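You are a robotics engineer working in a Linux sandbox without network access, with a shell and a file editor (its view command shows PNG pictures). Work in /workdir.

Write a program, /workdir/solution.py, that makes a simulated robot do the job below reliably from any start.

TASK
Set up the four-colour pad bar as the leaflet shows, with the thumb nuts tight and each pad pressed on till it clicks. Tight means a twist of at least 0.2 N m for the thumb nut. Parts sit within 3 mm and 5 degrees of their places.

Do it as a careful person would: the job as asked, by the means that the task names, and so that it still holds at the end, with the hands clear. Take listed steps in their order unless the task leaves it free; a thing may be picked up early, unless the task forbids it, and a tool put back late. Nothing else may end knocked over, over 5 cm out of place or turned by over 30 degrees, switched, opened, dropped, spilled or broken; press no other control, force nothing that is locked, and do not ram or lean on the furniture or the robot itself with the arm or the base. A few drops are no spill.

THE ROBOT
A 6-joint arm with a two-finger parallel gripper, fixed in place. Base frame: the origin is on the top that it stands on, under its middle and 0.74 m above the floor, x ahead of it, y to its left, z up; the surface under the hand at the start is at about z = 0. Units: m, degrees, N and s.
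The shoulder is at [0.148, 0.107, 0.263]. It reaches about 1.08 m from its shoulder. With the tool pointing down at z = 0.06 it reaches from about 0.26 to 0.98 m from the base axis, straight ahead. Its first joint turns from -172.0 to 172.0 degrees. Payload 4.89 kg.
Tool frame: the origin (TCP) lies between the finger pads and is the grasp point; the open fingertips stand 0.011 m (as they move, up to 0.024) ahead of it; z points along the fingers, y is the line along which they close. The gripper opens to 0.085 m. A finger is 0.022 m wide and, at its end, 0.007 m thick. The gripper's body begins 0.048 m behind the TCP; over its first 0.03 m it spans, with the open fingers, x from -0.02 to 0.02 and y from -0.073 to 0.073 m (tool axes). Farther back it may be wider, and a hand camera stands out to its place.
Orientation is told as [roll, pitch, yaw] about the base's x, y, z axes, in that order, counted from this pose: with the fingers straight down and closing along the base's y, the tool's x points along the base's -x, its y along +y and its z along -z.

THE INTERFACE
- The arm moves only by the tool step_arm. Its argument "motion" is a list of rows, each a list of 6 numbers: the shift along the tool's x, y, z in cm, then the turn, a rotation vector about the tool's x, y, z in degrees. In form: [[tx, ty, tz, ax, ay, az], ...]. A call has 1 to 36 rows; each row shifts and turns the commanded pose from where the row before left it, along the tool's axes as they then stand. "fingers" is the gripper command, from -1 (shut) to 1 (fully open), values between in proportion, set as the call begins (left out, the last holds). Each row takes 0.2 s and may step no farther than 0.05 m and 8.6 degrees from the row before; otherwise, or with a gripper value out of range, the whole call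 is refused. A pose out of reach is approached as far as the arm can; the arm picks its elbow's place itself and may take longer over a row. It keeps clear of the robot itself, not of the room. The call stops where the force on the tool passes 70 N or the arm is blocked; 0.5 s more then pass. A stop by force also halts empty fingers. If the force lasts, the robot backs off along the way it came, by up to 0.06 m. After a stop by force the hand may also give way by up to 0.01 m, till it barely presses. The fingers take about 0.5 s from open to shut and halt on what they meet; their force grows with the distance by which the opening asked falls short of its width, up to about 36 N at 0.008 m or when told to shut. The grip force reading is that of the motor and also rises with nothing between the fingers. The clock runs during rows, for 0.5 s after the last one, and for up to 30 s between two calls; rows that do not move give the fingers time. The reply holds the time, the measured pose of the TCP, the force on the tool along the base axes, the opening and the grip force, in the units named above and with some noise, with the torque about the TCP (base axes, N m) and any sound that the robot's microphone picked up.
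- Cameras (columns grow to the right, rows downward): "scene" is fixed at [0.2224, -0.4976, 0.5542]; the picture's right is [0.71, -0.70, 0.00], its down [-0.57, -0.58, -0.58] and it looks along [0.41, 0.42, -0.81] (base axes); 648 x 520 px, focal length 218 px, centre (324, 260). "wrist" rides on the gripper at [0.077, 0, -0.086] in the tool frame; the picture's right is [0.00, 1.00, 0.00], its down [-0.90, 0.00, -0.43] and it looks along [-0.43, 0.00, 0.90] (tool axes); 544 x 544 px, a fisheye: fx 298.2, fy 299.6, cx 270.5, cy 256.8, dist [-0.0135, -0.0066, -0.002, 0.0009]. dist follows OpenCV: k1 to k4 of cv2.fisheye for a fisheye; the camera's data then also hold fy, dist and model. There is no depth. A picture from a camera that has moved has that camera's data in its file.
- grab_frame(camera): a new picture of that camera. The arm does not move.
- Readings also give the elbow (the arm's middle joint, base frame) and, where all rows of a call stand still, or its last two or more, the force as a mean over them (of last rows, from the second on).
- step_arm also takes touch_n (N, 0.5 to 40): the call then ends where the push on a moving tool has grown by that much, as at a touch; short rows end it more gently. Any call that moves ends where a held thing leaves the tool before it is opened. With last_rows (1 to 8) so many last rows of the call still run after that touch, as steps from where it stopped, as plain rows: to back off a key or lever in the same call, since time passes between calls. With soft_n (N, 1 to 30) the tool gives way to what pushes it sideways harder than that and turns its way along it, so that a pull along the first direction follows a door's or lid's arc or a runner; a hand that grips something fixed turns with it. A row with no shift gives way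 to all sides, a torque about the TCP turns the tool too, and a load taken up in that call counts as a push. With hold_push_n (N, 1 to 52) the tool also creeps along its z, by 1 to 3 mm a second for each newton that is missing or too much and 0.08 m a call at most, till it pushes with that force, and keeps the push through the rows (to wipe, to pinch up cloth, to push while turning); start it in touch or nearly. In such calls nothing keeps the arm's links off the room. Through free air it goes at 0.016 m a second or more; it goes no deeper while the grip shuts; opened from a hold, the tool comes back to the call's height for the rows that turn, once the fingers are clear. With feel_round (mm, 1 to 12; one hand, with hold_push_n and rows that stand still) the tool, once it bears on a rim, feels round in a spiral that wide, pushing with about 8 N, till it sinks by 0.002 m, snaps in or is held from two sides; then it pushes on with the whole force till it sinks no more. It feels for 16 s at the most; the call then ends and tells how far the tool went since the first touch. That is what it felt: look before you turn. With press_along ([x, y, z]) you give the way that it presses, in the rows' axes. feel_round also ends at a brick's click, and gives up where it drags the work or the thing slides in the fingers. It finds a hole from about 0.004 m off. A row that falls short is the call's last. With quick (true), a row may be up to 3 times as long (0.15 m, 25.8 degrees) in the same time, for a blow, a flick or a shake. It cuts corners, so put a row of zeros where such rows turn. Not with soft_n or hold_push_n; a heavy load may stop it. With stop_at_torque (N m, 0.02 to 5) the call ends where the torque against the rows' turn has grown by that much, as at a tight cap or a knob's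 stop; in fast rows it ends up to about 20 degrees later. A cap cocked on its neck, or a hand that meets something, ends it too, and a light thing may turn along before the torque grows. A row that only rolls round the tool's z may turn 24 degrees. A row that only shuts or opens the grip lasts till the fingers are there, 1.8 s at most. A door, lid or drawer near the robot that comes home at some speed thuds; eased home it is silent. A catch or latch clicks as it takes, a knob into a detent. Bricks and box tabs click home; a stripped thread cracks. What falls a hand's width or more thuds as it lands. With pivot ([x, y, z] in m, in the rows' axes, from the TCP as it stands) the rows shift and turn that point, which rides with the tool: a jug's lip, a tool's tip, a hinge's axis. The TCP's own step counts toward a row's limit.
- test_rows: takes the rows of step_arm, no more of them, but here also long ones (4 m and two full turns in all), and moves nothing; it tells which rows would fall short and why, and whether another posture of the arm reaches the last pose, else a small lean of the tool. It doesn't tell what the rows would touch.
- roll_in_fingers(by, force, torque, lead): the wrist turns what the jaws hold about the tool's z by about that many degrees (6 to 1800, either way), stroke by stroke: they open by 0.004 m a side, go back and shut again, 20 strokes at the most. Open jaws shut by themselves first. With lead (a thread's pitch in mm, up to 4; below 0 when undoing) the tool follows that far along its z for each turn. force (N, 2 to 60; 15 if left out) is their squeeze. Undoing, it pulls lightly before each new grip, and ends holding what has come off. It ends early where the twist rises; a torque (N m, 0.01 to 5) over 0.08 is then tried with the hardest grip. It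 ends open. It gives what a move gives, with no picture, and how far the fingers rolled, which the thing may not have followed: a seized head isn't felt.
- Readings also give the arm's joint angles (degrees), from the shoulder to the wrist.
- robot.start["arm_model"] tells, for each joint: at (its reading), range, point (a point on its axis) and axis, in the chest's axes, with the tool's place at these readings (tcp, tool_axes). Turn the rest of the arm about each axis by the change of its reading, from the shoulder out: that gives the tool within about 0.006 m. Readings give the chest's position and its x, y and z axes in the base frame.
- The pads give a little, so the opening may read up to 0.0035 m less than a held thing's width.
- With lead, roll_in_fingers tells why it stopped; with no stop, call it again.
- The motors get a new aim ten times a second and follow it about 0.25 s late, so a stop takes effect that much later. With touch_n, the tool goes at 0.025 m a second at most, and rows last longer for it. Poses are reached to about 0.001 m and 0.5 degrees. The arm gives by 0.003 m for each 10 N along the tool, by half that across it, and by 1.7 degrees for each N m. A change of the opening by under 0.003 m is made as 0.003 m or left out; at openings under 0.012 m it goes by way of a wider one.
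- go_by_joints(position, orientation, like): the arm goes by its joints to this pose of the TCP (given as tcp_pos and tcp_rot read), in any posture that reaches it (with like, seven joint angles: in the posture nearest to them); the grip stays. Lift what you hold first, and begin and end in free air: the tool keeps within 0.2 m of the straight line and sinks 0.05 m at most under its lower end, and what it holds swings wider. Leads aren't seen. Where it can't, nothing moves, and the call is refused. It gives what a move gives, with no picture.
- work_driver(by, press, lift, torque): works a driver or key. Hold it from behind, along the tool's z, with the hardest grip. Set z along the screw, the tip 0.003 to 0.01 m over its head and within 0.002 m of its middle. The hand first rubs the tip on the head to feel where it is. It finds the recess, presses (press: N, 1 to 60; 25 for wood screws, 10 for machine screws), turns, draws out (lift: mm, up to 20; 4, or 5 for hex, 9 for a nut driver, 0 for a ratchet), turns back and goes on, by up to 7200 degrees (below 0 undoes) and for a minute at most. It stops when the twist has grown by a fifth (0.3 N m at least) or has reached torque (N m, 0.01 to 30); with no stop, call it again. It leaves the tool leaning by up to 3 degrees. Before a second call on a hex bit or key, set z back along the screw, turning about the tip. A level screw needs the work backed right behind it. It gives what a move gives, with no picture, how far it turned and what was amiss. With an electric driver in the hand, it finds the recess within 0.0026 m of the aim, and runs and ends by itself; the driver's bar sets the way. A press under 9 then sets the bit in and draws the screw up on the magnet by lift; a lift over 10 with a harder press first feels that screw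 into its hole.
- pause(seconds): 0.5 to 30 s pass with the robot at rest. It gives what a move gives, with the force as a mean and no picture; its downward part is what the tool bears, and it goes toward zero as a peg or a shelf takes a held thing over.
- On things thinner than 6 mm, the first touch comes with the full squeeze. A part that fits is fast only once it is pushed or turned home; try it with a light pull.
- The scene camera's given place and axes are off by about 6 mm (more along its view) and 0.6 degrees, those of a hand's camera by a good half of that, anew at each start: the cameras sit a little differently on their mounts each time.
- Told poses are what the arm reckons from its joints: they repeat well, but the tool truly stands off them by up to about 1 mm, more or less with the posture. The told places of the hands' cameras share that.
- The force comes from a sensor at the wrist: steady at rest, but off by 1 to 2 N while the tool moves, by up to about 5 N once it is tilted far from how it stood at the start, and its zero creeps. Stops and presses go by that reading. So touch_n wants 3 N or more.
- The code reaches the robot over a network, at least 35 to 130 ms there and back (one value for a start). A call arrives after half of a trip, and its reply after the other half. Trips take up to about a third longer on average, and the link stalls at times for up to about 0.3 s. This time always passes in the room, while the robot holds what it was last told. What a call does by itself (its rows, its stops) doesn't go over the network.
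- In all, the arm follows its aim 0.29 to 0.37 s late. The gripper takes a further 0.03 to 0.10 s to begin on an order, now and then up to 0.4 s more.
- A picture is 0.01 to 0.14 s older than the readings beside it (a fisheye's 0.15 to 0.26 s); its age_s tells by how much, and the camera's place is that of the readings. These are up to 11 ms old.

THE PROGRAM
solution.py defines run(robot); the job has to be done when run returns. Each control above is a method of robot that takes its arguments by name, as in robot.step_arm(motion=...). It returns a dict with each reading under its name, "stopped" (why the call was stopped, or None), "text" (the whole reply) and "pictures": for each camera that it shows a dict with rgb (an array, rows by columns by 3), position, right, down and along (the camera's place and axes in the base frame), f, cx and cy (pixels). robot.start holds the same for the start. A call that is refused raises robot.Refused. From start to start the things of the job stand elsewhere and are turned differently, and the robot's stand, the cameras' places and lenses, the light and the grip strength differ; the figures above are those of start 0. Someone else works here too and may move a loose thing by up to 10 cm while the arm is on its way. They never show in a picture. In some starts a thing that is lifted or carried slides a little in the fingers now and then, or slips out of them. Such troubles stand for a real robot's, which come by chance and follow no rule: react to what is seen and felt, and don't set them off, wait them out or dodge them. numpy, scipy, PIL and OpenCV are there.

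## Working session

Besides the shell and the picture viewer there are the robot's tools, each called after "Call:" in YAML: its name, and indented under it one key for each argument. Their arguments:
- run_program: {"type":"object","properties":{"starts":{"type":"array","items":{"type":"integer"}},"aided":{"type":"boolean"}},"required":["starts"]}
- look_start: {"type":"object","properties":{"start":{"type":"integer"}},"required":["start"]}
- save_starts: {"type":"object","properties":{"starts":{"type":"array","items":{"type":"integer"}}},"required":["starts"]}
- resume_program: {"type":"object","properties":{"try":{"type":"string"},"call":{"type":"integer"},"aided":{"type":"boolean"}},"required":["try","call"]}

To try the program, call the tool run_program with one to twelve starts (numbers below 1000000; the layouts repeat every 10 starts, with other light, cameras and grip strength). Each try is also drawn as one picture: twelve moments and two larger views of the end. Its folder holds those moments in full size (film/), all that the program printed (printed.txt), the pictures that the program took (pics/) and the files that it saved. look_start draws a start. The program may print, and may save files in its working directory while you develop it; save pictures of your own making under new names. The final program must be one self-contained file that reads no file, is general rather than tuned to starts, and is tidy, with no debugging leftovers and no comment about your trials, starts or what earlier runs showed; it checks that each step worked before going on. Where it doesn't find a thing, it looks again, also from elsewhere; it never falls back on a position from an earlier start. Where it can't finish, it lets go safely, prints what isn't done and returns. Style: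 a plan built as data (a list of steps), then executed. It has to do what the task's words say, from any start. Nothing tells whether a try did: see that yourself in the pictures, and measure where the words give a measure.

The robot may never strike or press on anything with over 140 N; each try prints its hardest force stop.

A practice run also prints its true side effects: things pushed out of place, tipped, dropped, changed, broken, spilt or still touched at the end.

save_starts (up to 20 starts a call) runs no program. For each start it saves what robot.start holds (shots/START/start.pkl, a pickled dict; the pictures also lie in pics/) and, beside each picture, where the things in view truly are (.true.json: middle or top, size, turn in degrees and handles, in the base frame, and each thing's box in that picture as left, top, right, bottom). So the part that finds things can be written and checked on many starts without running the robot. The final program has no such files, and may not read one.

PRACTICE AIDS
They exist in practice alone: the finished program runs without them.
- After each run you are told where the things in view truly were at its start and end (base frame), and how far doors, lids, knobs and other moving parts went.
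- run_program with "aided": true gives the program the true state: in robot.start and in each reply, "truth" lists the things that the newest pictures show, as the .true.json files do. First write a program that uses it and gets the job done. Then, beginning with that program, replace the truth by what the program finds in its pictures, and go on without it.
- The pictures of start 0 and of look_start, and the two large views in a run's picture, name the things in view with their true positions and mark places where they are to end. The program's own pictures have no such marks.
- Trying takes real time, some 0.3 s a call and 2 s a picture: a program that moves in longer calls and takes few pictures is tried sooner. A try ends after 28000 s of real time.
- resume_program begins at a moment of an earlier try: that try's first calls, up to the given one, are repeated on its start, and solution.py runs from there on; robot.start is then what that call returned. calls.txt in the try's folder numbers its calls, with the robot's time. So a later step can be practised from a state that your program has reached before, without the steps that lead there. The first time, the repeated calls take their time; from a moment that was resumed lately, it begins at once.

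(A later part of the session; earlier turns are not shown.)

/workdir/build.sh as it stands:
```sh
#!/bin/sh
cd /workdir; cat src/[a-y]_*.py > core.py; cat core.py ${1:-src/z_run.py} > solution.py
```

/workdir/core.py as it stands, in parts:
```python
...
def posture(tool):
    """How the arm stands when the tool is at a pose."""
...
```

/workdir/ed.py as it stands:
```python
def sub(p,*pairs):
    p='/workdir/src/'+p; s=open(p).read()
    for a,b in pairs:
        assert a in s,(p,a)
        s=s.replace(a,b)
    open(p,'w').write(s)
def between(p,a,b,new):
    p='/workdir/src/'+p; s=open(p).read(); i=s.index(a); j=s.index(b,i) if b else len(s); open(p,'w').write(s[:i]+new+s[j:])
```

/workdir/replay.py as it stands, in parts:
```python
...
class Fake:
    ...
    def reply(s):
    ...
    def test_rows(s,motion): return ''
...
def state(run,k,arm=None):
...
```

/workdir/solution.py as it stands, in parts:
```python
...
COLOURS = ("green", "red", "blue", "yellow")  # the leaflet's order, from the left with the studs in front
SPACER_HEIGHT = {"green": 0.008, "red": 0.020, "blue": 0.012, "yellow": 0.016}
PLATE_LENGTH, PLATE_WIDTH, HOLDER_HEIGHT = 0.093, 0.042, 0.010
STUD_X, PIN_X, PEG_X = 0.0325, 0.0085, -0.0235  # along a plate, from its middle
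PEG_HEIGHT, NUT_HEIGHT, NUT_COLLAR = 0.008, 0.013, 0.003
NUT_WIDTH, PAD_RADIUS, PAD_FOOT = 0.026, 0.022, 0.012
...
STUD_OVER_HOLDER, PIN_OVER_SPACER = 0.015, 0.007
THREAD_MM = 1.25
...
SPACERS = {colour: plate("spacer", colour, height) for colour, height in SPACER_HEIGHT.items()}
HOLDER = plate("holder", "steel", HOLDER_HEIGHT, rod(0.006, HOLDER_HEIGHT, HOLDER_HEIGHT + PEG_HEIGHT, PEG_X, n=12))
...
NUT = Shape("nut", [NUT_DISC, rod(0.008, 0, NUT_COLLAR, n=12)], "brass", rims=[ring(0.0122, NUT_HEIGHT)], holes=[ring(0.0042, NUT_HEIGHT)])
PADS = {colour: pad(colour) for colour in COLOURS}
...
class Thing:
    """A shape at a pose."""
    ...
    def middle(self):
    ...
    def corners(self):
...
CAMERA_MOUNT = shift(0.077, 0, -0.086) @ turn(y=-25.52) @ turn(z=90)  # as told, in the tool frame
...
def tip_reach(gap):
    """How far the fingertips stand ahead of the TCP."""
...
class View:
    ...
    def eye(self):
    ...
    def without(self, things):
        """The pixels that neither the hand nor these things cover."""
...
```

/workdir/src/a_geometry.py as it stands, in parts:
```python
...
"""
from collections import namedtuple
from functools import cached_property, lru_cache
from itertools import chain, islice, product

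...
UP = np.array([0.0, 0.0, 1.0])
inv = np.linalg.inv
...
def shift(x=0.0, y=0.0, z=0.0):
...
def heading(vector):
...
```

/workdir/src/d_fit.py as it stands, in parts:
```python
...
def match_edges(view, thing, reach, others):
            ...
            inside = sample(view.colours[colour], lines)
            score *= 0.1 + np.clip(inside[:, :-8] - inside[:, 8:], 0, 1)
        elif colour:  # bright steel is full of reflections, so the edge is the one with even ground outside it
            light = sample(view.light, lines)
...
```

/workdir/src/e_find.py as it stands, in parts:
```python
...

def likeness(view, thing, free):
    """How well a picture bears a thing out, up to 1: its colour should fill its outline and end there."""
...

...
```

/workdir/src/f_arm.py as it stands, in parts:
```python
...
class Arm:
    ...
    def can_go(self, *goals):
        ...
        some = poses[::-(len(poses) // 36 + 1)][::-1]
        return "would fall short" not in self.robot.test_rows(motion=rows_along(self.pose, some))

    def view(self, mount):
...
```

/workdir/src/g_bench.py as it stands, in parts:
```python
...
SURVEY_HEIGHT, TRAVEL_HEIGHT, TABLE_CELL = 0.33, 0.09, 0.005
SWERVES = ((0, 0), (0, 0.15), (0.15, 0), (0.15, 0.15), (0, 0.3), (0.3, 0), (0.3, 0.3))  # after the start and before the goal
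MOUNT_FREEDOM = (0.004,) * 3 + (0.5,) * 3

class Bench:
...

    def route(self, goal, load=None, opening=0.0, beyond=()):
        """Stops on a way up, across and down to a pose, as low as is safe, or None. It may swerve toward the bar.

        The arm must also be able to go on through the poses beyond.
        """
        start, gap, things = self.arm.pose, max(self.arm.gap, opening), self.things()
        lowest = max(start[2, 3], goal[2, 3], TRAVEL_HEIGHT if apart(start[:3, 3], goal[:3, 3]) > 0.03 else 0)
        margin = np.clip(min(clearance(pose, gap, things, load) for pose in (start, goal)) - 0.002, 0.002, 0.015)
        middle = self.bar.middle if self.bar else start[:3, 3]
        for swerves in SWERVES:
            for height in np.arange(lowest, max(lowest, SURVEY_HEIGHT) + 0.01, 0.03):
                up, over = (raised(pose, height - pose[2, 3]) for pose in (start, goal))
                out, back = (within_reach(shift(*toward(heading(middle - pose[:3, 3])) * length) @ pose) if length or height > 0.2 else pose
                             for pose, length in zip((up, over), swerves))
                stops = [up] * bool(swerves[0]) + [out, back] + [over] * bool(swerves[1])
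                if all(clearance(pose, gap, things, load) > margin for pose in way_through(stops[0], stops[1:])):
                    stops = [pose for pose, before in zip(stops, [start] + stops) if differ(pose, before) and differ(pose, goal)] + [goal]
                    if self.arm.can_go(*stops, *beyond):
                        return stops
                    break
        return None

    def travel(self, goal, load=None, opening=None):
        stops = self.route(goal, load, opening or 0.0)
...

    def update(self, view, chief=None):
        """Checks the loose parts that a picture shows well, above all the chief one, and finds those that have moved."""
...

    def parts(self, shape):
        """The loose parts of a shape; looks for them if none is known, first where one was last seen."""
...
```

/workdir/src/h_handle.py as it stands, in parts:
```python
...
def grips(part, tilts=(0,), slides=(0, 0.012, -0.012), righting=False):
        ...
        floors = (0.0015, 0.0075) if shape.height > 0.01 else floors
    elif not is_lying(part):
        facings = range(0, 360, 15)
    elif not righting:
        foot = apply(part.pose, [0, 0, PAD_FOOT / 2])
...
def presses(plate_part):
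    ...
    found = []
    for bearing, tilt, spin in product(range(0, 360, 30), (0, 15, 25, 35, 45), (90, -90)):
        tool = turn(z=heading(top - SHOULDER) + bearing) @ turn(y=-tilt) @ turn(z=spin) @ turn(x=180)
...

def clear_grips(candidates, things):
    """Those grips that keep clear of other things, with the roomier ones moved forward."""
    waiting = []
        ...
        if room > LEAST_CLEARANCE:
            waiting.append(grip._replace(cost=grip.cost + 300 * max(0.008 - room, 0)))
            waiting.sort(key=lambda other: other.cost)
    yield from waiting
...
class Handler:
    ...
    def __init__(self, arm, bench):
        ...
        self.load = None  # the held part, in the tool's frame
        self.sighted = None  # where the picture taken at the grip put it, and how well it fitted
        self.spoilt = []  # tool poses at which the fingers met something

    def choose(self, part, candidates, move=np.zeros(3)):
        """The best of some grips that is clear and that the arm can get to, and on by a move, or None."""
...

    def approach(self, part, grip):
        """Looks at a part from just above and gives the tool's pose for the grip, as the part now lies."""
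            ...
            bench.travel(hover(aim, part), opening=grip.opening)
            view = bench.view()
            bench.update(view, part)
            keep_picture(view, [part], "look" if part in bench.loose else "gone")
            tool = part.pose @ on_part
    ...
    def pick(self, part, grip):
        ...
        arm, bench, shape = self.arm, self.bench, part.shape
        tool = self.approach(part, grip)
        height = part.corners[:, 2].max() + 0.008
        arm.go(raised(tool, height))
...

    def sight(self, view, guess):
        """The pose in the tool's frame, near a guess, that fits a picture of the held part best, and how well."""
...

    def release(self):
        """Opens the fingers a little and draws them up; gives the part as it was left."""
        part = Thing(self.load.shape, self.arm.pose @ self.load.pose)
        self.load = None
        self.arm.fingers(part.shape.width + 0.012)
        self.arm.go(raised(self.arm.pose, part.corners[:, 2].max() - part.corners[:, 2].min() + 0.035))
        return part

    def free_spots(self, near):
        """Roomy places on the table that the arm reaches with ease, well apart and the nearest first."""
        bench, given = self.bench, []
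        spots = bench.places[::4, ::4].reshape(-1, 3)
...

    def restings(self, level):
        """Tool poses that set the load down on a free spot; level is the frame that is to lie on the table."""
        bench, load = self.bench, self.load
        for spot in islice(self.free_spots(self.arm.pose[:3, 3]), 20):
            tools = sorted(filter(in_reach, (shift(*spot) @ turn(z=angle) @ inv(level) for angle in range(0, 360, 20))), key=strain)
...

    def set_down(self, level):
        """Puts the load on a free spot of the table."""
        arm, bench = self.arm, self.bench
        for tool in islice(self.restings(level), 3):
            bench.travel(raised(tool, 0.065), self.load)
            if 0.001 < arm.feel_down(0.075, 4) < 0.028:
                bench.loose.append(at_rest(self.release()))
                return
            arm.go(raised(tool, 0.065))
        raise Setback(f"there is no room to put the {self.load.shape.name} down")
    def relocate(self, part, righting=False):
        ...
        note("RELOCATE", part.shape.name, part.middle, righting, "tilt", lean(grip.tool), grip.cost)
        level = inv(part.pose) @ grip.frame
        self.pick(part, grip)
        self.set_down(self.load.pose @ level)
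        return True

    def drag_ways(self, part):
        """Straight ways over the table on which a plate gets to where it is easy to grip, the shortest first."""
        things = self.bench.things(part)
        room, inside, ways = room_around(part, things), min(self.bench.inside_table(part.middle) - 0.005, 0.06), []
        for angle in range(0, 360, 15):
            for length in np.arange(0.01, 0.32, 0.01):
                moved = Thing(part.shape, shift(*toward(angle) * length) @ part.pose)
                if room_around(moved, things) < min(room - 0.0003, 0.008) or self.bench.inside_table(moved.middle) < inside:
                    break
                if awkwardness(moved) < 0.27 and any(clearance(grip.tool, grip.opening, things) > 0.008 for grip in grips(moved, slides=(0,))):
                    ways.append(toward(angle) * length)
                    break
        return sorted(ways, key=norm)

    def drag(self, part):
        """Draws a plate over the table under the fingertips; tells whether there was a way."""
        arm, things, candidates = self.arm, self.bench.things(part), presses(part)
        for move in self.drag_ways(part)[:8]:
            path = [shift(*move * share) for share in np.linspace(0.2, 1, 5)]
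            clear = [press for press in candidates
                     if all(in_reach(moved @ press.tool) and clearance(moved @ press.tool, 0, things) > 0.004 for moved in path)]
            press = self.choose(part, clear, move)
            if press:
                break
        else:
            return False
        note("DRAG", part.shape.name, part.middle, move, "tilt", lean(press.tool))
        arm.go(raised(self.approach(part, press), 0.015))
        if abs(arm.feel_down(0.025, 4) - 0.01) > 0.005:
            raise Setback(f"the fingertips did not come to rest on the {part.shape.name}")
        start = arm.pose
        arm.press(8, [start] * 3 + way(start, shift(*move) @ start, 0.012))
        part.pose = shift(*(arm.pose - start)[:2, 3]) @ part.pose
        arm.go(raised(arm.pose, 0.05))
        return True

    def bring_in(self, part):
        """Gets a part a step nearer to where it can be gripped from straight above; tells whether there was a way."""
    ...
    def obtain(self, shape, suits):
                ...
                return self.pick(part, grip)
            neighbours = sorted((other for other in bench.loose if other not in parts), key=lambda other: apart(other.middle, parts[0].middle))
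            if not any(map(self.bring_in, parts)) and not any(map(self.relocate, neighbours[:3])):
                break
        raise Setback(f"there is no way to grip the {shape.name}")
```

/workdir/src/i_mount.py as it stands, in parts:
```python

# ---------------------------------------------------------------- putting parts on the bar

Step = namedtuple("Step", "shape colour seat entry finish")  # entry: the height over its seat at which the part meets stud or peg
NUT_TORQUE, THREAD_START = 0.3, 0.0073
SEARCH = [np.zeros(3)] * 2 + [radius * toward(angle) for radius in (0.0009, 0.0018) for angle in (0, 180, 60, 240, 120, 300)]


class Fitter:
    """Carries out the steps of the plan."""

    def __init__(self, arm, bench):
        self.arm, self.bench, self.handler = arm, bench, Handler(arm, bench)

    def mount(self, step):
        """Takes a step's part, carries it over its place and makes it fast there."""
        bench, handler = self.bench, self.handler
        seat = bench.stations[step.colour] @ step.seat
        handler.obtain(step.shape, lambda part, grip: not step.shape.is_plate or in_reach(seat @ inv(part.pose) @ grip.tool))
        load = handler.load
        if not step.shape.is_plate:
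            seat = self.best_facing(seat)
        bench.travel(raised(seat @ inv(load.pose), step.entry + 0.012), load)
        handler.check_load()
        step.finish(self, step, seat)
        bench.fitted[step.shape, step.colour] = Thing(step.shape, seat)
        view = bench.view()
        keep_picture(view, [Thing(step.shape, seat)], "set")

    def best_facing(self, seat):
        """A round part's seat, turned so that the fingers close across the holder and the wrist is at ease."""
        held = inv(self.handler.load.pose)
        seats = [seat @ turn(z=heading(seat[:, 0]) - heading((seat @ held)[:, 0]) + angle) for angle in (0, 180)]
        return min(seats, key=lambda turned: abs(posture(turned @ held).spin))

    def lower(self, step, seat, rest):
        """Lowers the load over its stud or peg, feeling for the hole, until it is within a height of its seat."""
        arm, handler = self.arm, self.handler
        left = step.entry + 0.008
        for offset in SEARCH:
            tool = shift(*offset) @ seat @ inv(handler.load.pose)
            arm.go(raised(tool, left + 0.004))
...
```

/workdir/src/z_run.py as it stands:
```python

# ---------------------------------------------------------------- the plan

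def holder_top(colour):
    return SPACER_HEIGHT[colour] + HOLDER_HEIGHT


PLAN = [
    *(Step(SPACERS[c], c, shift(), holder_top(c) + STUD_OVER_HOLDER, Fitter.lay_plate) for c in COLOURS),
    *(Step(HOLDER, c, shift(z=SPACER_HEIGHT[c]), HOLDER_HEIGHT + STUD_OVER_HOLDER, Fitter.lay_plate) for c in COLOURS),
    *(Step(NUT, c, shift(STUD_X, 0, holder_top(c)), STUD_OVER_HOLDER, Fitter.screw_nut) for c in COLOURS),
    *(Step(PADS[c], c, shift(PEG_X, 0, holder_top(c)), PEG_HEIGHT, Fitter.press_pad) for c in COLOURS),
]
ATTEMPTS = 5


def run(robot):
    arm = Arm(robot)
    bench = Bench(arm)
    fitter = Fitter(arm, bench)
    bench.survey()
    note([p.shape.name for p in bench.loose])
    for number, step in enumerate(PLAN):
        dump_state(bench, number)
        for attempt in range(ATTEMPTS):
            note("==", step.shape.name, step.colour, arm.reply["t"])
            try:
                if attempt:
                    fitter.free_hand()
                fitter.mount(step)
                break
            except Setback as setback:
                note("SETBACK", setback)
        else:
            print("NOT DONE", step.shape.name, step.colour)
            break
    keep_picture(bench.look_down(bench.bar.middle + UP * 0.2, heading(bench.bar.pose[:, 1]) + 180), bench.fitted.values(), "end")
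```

View /workdir/v/a.png

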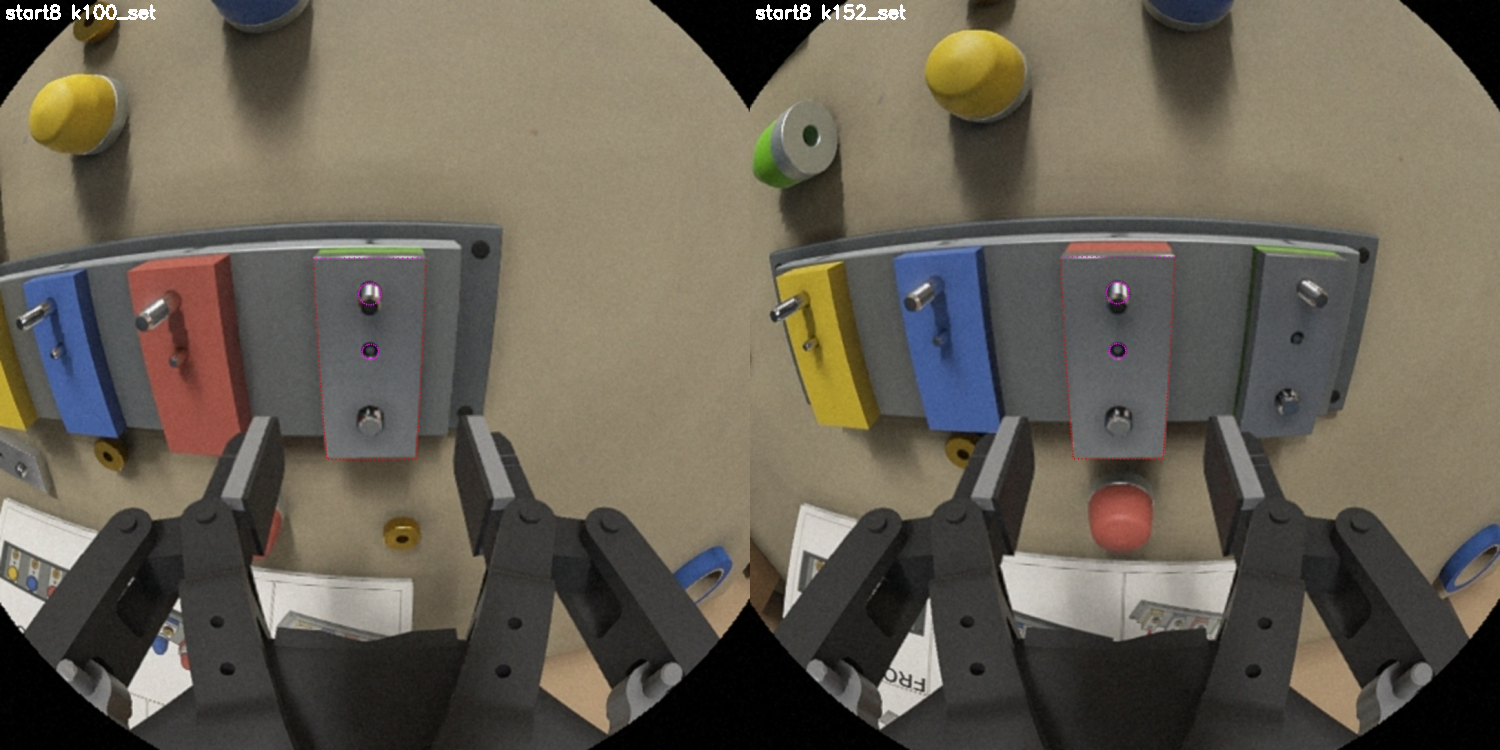

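```bash
cd /workdir && cat > /tmp/e.py <<'EOF'
import sys; sys.path.insert(0,'/workdir')
from ed import *
sub('d_fit.py',
('''            score *= 0.1 + np.clip(inside[:, :-8] - inside[:, 8:], 0, 1)
''','''            on_steel = (colour == "steel" and reach < FAR_REACH) & (inside.min(1, keepdims=True) > 0.5)
            score *= 0.1 + 0.5 * on_steel + np.clip(inside[:, :-8] - inside[:, 8:], 0, 1)
'''))

# ---- arm
sub('f_arm.py',
('''        return "would fall short" not in self.robot.test_rows(motion=rows_along(self.pose, some))
''','''        return "would fall short" not in self.robot.test_rows(motion=rows_along(self.pose, some))["text"]
'''))

# ---- bench
sub('g_bench.py',
('''SWERVES = ((0, 0), (0, 0.15), (0.15, 0), (0.15, 0.15), (0, 0.3), (0.3, 0), (0.3, 0.3))  # after the start and before the goal
''',''))
between('g_bench.py','    def route(','    def travel(','''    def route(self, goal, load=None, opening=0.0, beyond=()):
        """Stops on a way up, across and down to a pose, as low as is safe and if need be by way of the bar, or None.

        The arm must also be able to go on through the poses beyond.
        """
        start, gap, things = self.arm.pose, max(self.arm.gap, opening), self.things()
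        lowest = max(start[2, 3], goal[2, 3], TRAVEL_HEIGHT if apart(start[:3, 3], goal[:3, 3]) > 0.03 else 0)
        margin = np.clip(min(clearance(pose, gap, things, load) for pose in (start, goal)) - 0.002, 0.002, 0.015)
        for detour in ([], [self.bar.middle[:2]]) if self.bar else ([],):
            for height in np.arange(lowest, max(lowest, SURVEY_HEIGHT) + 0.01, 0.03):
                up, over = (raised(pose, height - pose[2, 3]) for pose in (start, goal))
                stops = [up, *(unspun(np.array([*place, height]), -UP)[0] for place in detour), over]
                stops = [within_reach(pose) if height > 0.2 else pose for pose in stops]
                if all(clearance(pose, gap, things, load) > margin for pose in way_through(stops[0], stops[1:])):
                    stops = [pose for pose, before in zip(stops, [start] + stops) if differ(pose, before) and differ(pose, goal)] + [goal]
                    if self.arm.can_go(*stops, *beyond):
                        return stops
                    break
        return None

''')
between('g_bench.py','    def update(','    def parts(','''    def refit(self, view, part):
        """The best fit of a part to a picture, where it is thought to be or up to a centimetre off, and its support."""
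        others = self.known(part)
        near, wide = fit([view], part, (4, 2, 2), others=others), fit([view], part, others=others)
        return wide if wide[1] > near[1] - 0.02 else near

    def update(self, view, chief=None):
        """Checks the loose parts that a picture shows well, above all the chief one, and finds those that have moved."""
        for part in list(self.loose):
            free = view.without([thing for thing in self.known(part) if apart(thing.middle, part.middle) < 0.09])
            slant = apart(part.middle, view.eye) / view.eye[2]
            in_view = slant < 0.9 and in_sight(view, part, view.open) > 0.9 and in_sight(view, part, free) > 0.7
            if part is chief or in_view and not hidden(view.eye, part.corners, self.known(part)).any():
                better, support = self.refit(view, part)
                alike = likeness(view, better, free)
                if part is chief:
                    note("look", part.shape.name, (better.middle - part.middle) * 1000, support, alike)
                if support > 0.4 and alike > 0.75 or support > 0.75 and filled(view, better) > 0.9:
                    part.pose = (right_way_round([view], better) if part is chief and part.shape.is_plate else better).pose
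                elif part is chief or likeness(view, part, free) < 0.4:
                    note("gone", part.shape.name, part.middle, support, alike)
                    self.loose.remove(part)
                    self.last_seen = part.middle
        self.loose += find_parts([view], self.missing(), self.known())

''')
sub('e_find.py',
('''def likeness(view, thing, free):''','''def filled(view, thing):
    """The share of a thing's outline that has its colour."""
    inside = (coloured_part(view, thing, -2) & view.open) > 0
    return view.colours[thing.shape.colour][inside].sum() / max(inside.sum(), 20)


def likeness(view, thing, free):'''))

# ---- handling
sub('h_handle.py',
('''for bearing, tilt, spin in product(range(0, 360, 30), (0, 15, 25, 35, 45), (90, -90)):''',
 '''for bearing, tilt, spin in product(range(0, 360, 20), (0, 15, 25, 35, 45, 55, 62), (90, -90)):'''),
('''    elif not is_lying(part):
        facings = range(0, 360, 15)
''','''    elif not is_lying(part):
        facings, floors = range(0, 360, 15), (NUT_COLLAR,) if shape is NUT else floors
'''),
('''def clear_grips(candidates, things):
    """Those grips that keep clear of other things, with the roomier ones moved forward."""''',
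'''def clear_grips(part, candidates, things):
    """Those grips that keep clear of other things; those with room and an open view of the part are moved forward."""'''),
('''            waiting.append(grip._replace(cost=grip.cost + 300 * max(0.008 - room, 0)))
''','''            unseen = hidden(apply(grip.tool, CAMERA_MOUNT[:3, 3]), part.corners, things).mean()
            waiting.append(grip._replace(cost=grip.cost + 300 * max(0.008 - room, 0) + 5 * unseen))
'''),
('''        self.sighted = None  #''','''        self.footing = None  # the frame, in the load's own, that is to lie on the table if it is set down
        self.sighted = None  #'''),
('''        view = bench.view()
        seen, support = fit([view], part)
''','''        view = bench.view()
        seen, support = bench.refit(view, part)
'''),
('''        tool = self.approach(part, grip)
        height =''','''        self.footing = inv(part.pose) @ grip.frame
        tool = self.approach(part, grip)
        height ='''),
('''        level = inv(part.pose) @ grip.frame
        self.pick(part, grip)
        self.set_down(self.load.pose @ level)
''','''        self.pick(part, grip)
        self.set_down()
'''),
('''    def restings(self, level):
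        """Tool poses that set the load down on a free spot; level is the frame that is to lie on the table."""
        bench, load = self.bench, self.load
''','''    def restings(self):
        """Tool poses that set the load down on a free spot."""
        bench, load, level = self.bench, self.load, self.load.pose @ self.footing
'''),
('''    def set_down(self, level):''','''    def set_down(self):'''),
('''self.restings(level), 3)''','''self.restings(), 3)'''),
('''if 0.001 < arm.feel_down(0.075, 4) < 0.028:''','''if 0.001 < arm.feel_down(0.075, 4) < 0.04:'''),
)
between('h_handle.py','    def choose(','    def approach(','''    def feasible(self, part, candidates):
        """Those grips that are clear and that the arm can get to, the best first."""
        fresh = [grip for grip in candidates if all(differ(grip.tool, tool, 0.005, 8) for tool in self.spoilt)]
        tried = []
        for grip in clear_grips(part, fresh, self.bench.things(part)):
            if all(differ(grip.tool, tool, 0.03, 8) for tool in tried):
                tried.append(grip.tool)
                if self.bench.route(hover(grip.tool, part), None, grip.opening, [grip.tool]):
                    yield grip

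    def choose(self, part, candidates):
        return next(self.feasible(part, candidates), None)

''')
between('h_handle.py','    def sight(','    def release(','''    def sight(self, view, guess, sideways=0.0):
        """The pose in the tool's frame, near a guess, that fits a picture of the held part best, and how well.

        A part slides downward and turns about the line on which the fingers close; seldom does it go sideways.
        """
        shape = self.load.shape
        freedom = (sideways, 0.0003, 0.005, 0, 0.5 if shape is NUT else 5, 0)
        seen, support = fit([view], Thing(shape, view.tool @ guess), (5, 3, 2, 2), freedom=freedom, axes=view.tool)
        return inv(view.tool) @ seen.pose, support

    def check_load(self):
        """Measures how far the held part has slid in the fingers and takes that into account."""
        load, (before, support_before) = self.load, self.sighted
        if not self.holds(load.shape):
            raise Setback(f"the {load.shape.name} has slipped out")
        view = self.bench.view()
        pose, support = self.sight(view, before)
        if support < 0.85 * support_before:
            guesses = [nudge(before, (0, 0, z, 0, pitch, 0)) for z, pitch in product((0, 0.004, 0.008, 0.013, 0.018), (0, -7, 7))]
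            pose, support = max([(pose, support + 0.05), *(self.sight(view, guess) for guess in guesses)], key=lambda pair: pair[1])
            pose, support = max([(pose, support + 0.1), self.sight(view, pose, 0.005)], key=lambda pair: pair[1])
        keep_picture(view, [Thing(load.shape, view.tool @ pose)], "hand")
        note("in hand", (pose - before)[:3, 3] * 1000, turn_between(before, pose), support, support_before, self.arm.gap)
        if differ(pose, before, 0.001, 1.0) and support > 0.6 * support_before:
            note("SLID")
            load.pose, self.sighted = pose @ inv(before) @ load.pose, (pose, support_before)

''')
between('h_handle.py','    def release(','    def free_spots(','''    def release(self):
        """Opens the fingers a little; gives the part as it was left."""
        part = Thing(self.load.shape, self.arm.pose @ self.load.pose)
        self.load = None
        self.arm.fingers(part.shape.width + 0.012)
        return part

    def draw_up(self, part):
        self.arm.go(raised(self.arm.pose, np.ptp(part.corners[:, 2]) + 0.035))

''')
sub('h_handle.py',
('''                bench.loose.append(at_rest(self.release()))
                return
''','''                bench.loose.append(at_rest(self.release()))
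                return self.draw_up(bench.loose[-1])
'''))
between('h_handle.py','    def drag_ways(','        note("DRAG"','''    def drag_ways(self, part):
        """Straight ways over the table on which a plate gets to where it is easy to grip, the best first.

        The arm is sure to be free toward the bar, so a way that ends in that quarter is worth some more length.
        """
        bench, things, ways = self.bench, self.bench.things(part), []
        room, inside = room_around(part, things), min(bench.inside_table(part.middle) - 0.005, 0.06)
        for angle in range(0, 360, 15):
            for length in np.arange(0.01, 0.32, 0.01):
                moved = Thing(part.shape, shift(*toward(angle) * length) @ part.pose)
                if room_around(moved, things) < min(room - 0.0003, 0.008) or bench.inside_table(moved.middle) < inside:
                    break
                if awkwardness(moved) < 0.27 and any(clearance(grip.tool, grip.opening, things) > 0.008 for grip in grips(moved, slides=(0,))):
                    aside = max(abs(wrap(heading(moved.middle - SHOULDER) - heading(bench.bar.middle - SHOULDER))) - 25, 0)
                    ways.append((length + 0.02 * aside, toward(angle) * length))
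                    if not aside:
                        break
        return [move for _, move in sorted(ways, key=lambda pair: pair[0])]

    def plan_drag(self, part):
        """A way to press on a plate and a move that suit each other, or None."""
        bench, things, moves = self.bench, self.bench.things(part), self.drag_ways(part)[:12]
        for press in islice(self.feasible(part, presses(part)), 20 if moves else 0):
            for move in moves:
                path = [shift(*move * share) @ press.tool for share in np.linspace(0.2, 1, 5)]
                if all(in_reach(tool) and clearance(tool, 0, things) > 0.004 for tool in path):
                    if bench.route(hover(press.tool, part), beyond=[press.tool, path[-1], raised(path[-1], 0.05)]):
                        return press, move
        return None

    def drag(self, part):
        """Draws a plate over the table under the fingertips; tells whether there was a way."""
        arm, plan = self.arm, self.plan_drag(part)
        if not plan:
            return False
        press, move = plan
''')
sub('h_handle.py',
('''            neighbours = sorted((other for other in bench.loose if other not in parts), key=lambda other: apart(other.middle, parts[0].middle))
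            if not any(map(self.bring_in, parts)) and not any(map(self.relocate, neighbours[:3])):
''','''            neighbours = [other for other in bench.loose if other is not parts[0] and room_around(other, parts[:1]) < 0.03]
            if not any(map(self.bring_in, parts)) and not any(map(self.relocate, neighbours)):
'''))

open('/workdir/src/i_mount.py','w').write('''

# ---------------------------------------------------------------- putting parts on the bar

# seat: the part's pose on its carrier, which is the station unless a shape is named.
# entry and rest: the heights over its seat at which it meets its stud or peg and at which it lies when let go.
Step = namedtuple("Step", "shape colour carrier seat entry rest fasten")
NUT_TORQUE, LEAST_TORQUE, THREAD_START, PAD_CATCH = 0.3, 0.23, 0.0073, 0.0015
SEARCH = [np.zeros(3)] * 2 + [radius * toward(angle + 40000 * radius) for radius in (0.0007, 0.0014, 0.0021) for angle in (0, 180, 60, 240, 120, 300)]


class Fitter:
    """Carries out the steps of the plan."""

    def __init__(self, arm, bench):
        self.arm, self.bench, self.handler = arm, bench, Handler(arm, bench)

    def carry_out(self, step):
        """Does what is left to do of a step and checks the outcome."""
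        if (step.shape, step.colour) in self.bench.fitted:
            self.inspect(step)
        else:
            self.set_on(step)
        if step.fasten:
            step.fasten(self, step)
        if self.inspect(step) > 0.0025:
            raise Setback(f"the {step.shape.name} is not down on its seat")

    def seat(self, step):
        return (self.bench.fitted[step.carrier, step.colour].pose if step.carrier else self.bench.stations[step.colour]) @ step.seat

    def over(self, step, height):
        """The tool with its open fingertips at a height over a seat, closing across the holder, with the wrist at ease."""
        seat = self.seat(step)
        position = apply(seat, [0, 0, height + tip_reach(step.shape.width)])
        return min((pointing_down(position, heading(seat[:, 0]) + angle) for angle in (0, 180)), key=strain)

    def set_on(self, step):
        """Takes a step's part, carries it over its place and lets it down on its stud or peg."""
        bench, handler, seat = self.bench, self.handler, self.seat(step)
        handler.obtain(step.shape, lambda part, grip: not step.shape.is_plate or in_reach(seat @ inv(part.pose) @ grip.tool))
        if not step.shape.is_plate:
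            seat = seat @ turn(z=heading(self.over(step, 0)[:, 0]) - heading((seat @ inv(handler.load.pose))[:, 0]))
        bench.travel(raised(seat @ inv(handler.load.pose), step.entry + 0.025), handler.load)
        self.lower(step, seat)
        bench.fitted[step.shape, step.colour] = handler.release()

    def lower(self, step, seat):
        """Lowers the load over its stud or peg, feeling for the hole, until it comes to rest."""
        arm, handler = self.arm, self.handler
        left = step.entry + 0.021
        for offset in SEARCH:
            arm.go(raised(shift(*offset) @ seat @ inv(handler.load.pose), left + 0.004))
            handler.check_load()
            tool = shift(*offset) @ seat @ inv(handler.load.pose)
            if differ(arm.pose, raised(tool, left + 0.004), 0.0015, 1.0):
                arm.go(raised(tool, left + 0.004))
            left = arm.feel_down(arm.pose[2, 3] - tool[2, 3] + 0.003, 4 if left > step.entry - 0.002 else 8) - 0.003
            note("left", left * 1000, "of", step.entry * 1000, "off", (arm.reading - tool)[:2, 3] * 1000, turn_between(tool, arm.reading), arm.force)
            if not handler.holds(step.shape):
                raise Setback(f"the {step.shape.name} has slipped out")
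            if left < step.rest + 0.0015:
                return
            if left > step.entry + 0.007:
                break
        raise Setback(f"the {step.shape.name} does not go on")

    def inspect(self, step):
        """Looks at a part on the bar and tells how far it stands above its seat. Notes how the holder under it lies."""
        arm, bench, shape, seat = self.arm, self.bench, step.shape, self.seat(step)
        part, above = bench.fitted[shape, step.colour], self.over(step, shape.height + 0.035)
        if apart(arm.pose[:3, 3], above[:3, 3]) < 0.03:
            above = placed(arm.pose, [*arm.pose[:2, 3], above[2, 3]])
        bench.travel(above, opening=shape.width + 0.016)
        view, others = bench.view(), bench.known(part)
        fits = (fit([view], Thing(shape, raised(seat, height)), (4, 3, 2, 2), others=others, freedom=(0.0001, 0.0003, 0.005, 0, 0, 1))
                for height in (0, 0.004, 0.008))
        seen, support = max(fits, key=lambda pair: pair[1])
        keep_picture(view, [seen], "set")
        note("inspect", (inv(seat) @ seen.pose)[:3, 3] * 1000, support, filled(view, seen))
        if support < 0.45 or filled(view, seen) < 0.7:
            del bench.fitted[shape, step.colour]
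            bench.last_seen = seat[:3, 3]
            raise Setback(f"the {shape.name} is not in its place")
        part.pose = seat
        if shape is NUT:
            holder = bench.fitted[HOLDER, step.colour]
            holder.pose = fit([view], holder, (6, 4, 2, 2), others=bench.known(holder))[0].pose
            note("holder", (inv(bench.stations[step.colour]) @ holder.pose)[:2, 3] * 1000, turn_between(bench.stations[step.colour], holder.pose))
        return seen.pose[2, 3] - seat[2, 3]

    def tighten(self, step):
        """Runs a nut down its thread till the twist is reached. The fingertips are kept clear of the holder."""
        arm, opening = self.arm, NUT_WIDTH + 0.012
        start = placed(self.over(step, 0), self.bench.fitted[NUT, step.colour].pose[:3, 3])
        start[2, 3] = self.over(step, 0.0065)[2, 3]
        for _ in range(5):
            arm.go(start, fingers=finger_command(opening))
            stop = arm.roll(by=900, lead=THREAD_MM, torque=NUT_TORQUE)
            note("sank", (start - arm.pose)[2, 3] * 1000, arm.reply.get("fingers rolled"), stop)
            if stop:
                twist = re.search(r"about ([\\d.]+) N m", stop)
                if "torque asked for" in stop or twist and float(twist[1]) >= LEAST_TORQUE:
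                    return
                break
        raise Setback("the nut does not get tight")

    def press_home(self, step):
        """Presses on a pad's crown with the shut fingers until it clicks."""
        arm, pad_on = self.arm, self.bench.fitted[step.shape, step.colour]
        crown = placed(self.over(step, 0), apply(pad_on.pose, [0, 0, step.shape.height + tip_reach(0)]))
        arm.go(raised(arm.pose, crown[2, 3] + 0.012 - arm.pose[2, 3]))
        arm.go(raised(crown, 0.006), fingers=finger_command(0))
        for force in (28, 38):
            if "snap" not in arm.heard:
                arm.feel_down(0.03, force, 0.0012)
                note("pushed", force, (arm.pose - crown)[2, 3] * 1000, arm.heard)
        arm.go(raised(crown, 0.02))
        if "snap" not in arm.heard:
            raise Setback(f"the {step.shape.name} has not clicked")

    def free_hand(self):
        """Leaves the hand empty and above the parts, whatever it was last doing."""
        arm, bench, handler = self.arm, self.bench, self.handler
        if handler.load and not handler.holds(handler.load.shape):
            handler.load, bench.last_seen = None, arm.pose[:3, 3]
        if not handler.load and arm.reply["grasp_force"] > 3 and arm.gap > 0.004:
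            arm.fingers(arm.gap + 0.012)
        if arm.pose[2, 3] < 0.12:
            arm.follow(way(arm.pose, raised(arm.pose, min(0.12 - arm.pose[2, 3], 0.06))))
        if handler.load:
            handler.set_down()
''')
sub('i_mount.py',('''        self.lower(step, seat)
        bench.fitted''','''        self.arm.heard = ""
        self.lower(step, seat)
        bench.fitted'''))
sub('a_geometry.py',('from collections import namedtuple','import re\nfrom collections import namedtuple'))
open('/workdir/src/z_run.py','w').write('''

# ---------------------------------------------------------------- the plan

def holder_top(colour):
    return SPACER_HEIGHT[colour] + HOLDER_HEIGHT


PLAN = [
    *(Step(SPACERS[c], c, None, shift(), holder_top(c) + STUD_OVER_HOLDER, 0, None) for c in COLOURS),
    *(Step(HOLDER, c, None, shift(z=SPACER_HEIGHT[c]), HOLDER_HEIGHT + STUD_OVER_HOLDER, 0, None) for c in COLOURS),
    *(Step(NUT, c, None, shift(STUD_X, 0, holder_top(c)), STUD_OVER_HOLDER, THREAD_START, Fitter.tighten) for c in COLOURS),
    *(Step(PADS[c], c, HOLDER, shift(PEG_X, 0, HOLDER_HEIGHT), PEG_HEIGHT, PAD_CATCH, Fitter.press_home) for c in COLOURS),
]
ATTEMPTS = 6


def run(robot):
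    arm = Arm(robot)
    bench = Bench(arm)
    fitter = Fitter(arm, bench)
    bench.survey()
    note([p.shape.name for p in bench.loose])
    for number, step in enumerate(PLAN):
        dump_state(bench, number)
        for attempt in range(ATTEMPTS):
            note("==", step.shape.name, step.colour, arm.reply["t"])
            try:
                if attempt:
                    fitter.free_hand()
                fitter.carry_out(step)
                break
            except Setback as setback:
                note("SETBACK", setback)
        else:
            print("NOT DONE", step.shape.name, step.colour)
            break
    keep_picture(bench.look_down(bench.bar.middle + UP * 0.2, heading(bench.bar.pose[:, 1]) + 180), bench.fitted.values(), "end")
''')
# development guard against runaway tries
s=open('/workdir/src/x_debug.py').read()
if 'BUDGET' not in s:
    s+='''
BUDGET = [0]
_can_go = Arm.can_go
def can_go(self, *goals):
    BUDGET[0] += 1
    if BUDGET[0] > 1500: raise SystemExit("too many tests")
    return _can_go(self, *goals)
Arm.can_go = can_go
'''
    open('/workdir/src/x_debug.py','w').write(s)
EOF
python /tmp/e.py && ./build.sh && python -c "import solution" && python -m pyflakes solution.py 2>/dev/null | head
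```

```text
(no output)
```

```bash
cd /workdir && cat > /tmp/e.py <<'EOF'
import sys; sys.path.insert(0,'/workdir')
from ed import *
between('i_mount.py','SEARCH = [','\n\nclass Fitter','''OFFSETS = [0.0005 * k ** 0.5 * toward(137.5 * k) for k in (0, *range(21))]  # an even spiral
SWINGS = (0, 0.8, -0.8, 1.6, -1.6, 0, 2.4, -2.4)
''')
between('i_mount.py','    def lower(','    def inspect(','''    def lower(self, step, seat):
        """Lowers the load till it comes to rest, feeling for the stud or peg and then, by turning a plate, for the pin."""
        arm, handler = self.arm, self.handler
        offsets, swings = cycle(OFFSETS), cycle(SWINGS)
        offset, swing, left = next(offsets), 0, step.entry + 0.021
        for _ in range(len(OFFSETS) + 4):
            aim = shift(*offset) @ seat @ shift(STUD_X) @ turn(z=swing) @ shift(-STUD_X)
            arm.go(raised(aim @ inv(handler.load.pose), left + 0.004))
            if handler.check_load():
                arm.go(raised(aim @ inv(handler.load.pose), left + 0.004))
            entered = left < step.entry - 0.004
            left = arm.feel_down((arm.pose @ handler.load.pose - aim)[2, 3] + 0.003, 8 if entered else 4) - 0.003
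            note("left", left * 1000, "of", step.entry * 1000, "off", (arm.reading @ handler.load.pose - seat)[:2, 3] * 1000, swing, arm.force)
            if not handler.holds(step.shape):
                raise Setback(f"the {step.shape.name} has slipped out")
            if left < step.rest + 0.0015:
                return
            if left > step.entry + 0.007:
                break
            if step.shape.is_plate and left < step.entry - 0.008:
                swing = next(swings)
            else:
                offset = next(offsets)
        raise Setback(f"the {step.shape.name} does not go on")

''')
sub('a_geometry.py',('import chain, islice','import chain, cycle, islice'))
sub('h_handle.py',('''takes that into account."""''','''takes that into account; tells whether it has."""'''),
('''        if differ(pose, before, 0.001, 1.0) and support > 0.6 * support_before:
            note("SLID")
            load.pose, self.sighted = pose @ inv(before) @ load.pose, (pose, support_before)
''','''        slid = differ(pose, before, 0.001, 1.0) and support > 0.6 * support_before
        if slid:
            note("SLID")
            load.pose, self.sighted = pose @ inv(before) @ load.pose, (pose, support_before)
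        return slid
'''))
EOF
python /tmp/e.py && ./build.sh && cat > w3.py <<'EOF'
from replay import *
core.log=print
import time
b=state('015_start3',1); b.arm.pose=pointing_down([0.27,-0.334,0.12],0); b.arm.gap=0.058
calls=[0]
def can_go(*goals):
    calls[0]+=1
    return all(heading(posture(p).side)-90>-109 and posture(p).radius>(0.36 if p[2,3]<0.08 and p[0,3]<0.03 else 0.27) for p in way_through(b.arm.pose,goals))
b.arm.can_go=can_go
h=Handler(b.arm,b); part=b.parts(SPACERS['red'])[0]
t=time.time(); print(h.choose(part,grips(part,SLANTS,(0,.012,-.012,.024,-.024))),calls,time.time()-t)
t=time.time(); print(np.array(h.drag_ways(part))[:12],time.time()-t)
t=time.time(); p=h.plan_drag(part); print(p and (lean(p[0].tool),p[1]),calls,time.time()-t)
nut=min(b.parts(NUT),key=lambda n:n.middle[0]); t=time.time(); g=h.choose(nut,grips(nut)); print(g,calls,time.time()-t); g=h.choose(nut,grips(nut,SLANTS)); print(g and lean(g.tool),calls,time.time()-t)
EOF
python w3.py
```

```text
None [12] 1.9621026515960693
[[ 0.17 -0.05  0.  ]
 [ 0.16 -0.1   0.  ]
 [ 0.16 -0.09  0.  ]
 [ 0.15 -0.09  0.  ]
 [ 0.14 -0.08  0.  ]
 [ 0.13 -0.08  0.  ]
 [ 0.12 -0.07  0.  ]
 [ 0.11 -0.07  0.  ]
 [ 0.1  -0.06  0.  ]
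 [ 0.1  -0.06  0.  ]
 [ 0.06 -0.06  0.  ]
 [ 0.06 -0.06  0.  ]] 0.3457043170928955
(np.float64(135.0), array([ 0.17, -0.05,  0.  ])) [106] 14.57190227508545
None [152] 5.9291465282440186
159.99999999999986 [305] 24.909603118896484
```

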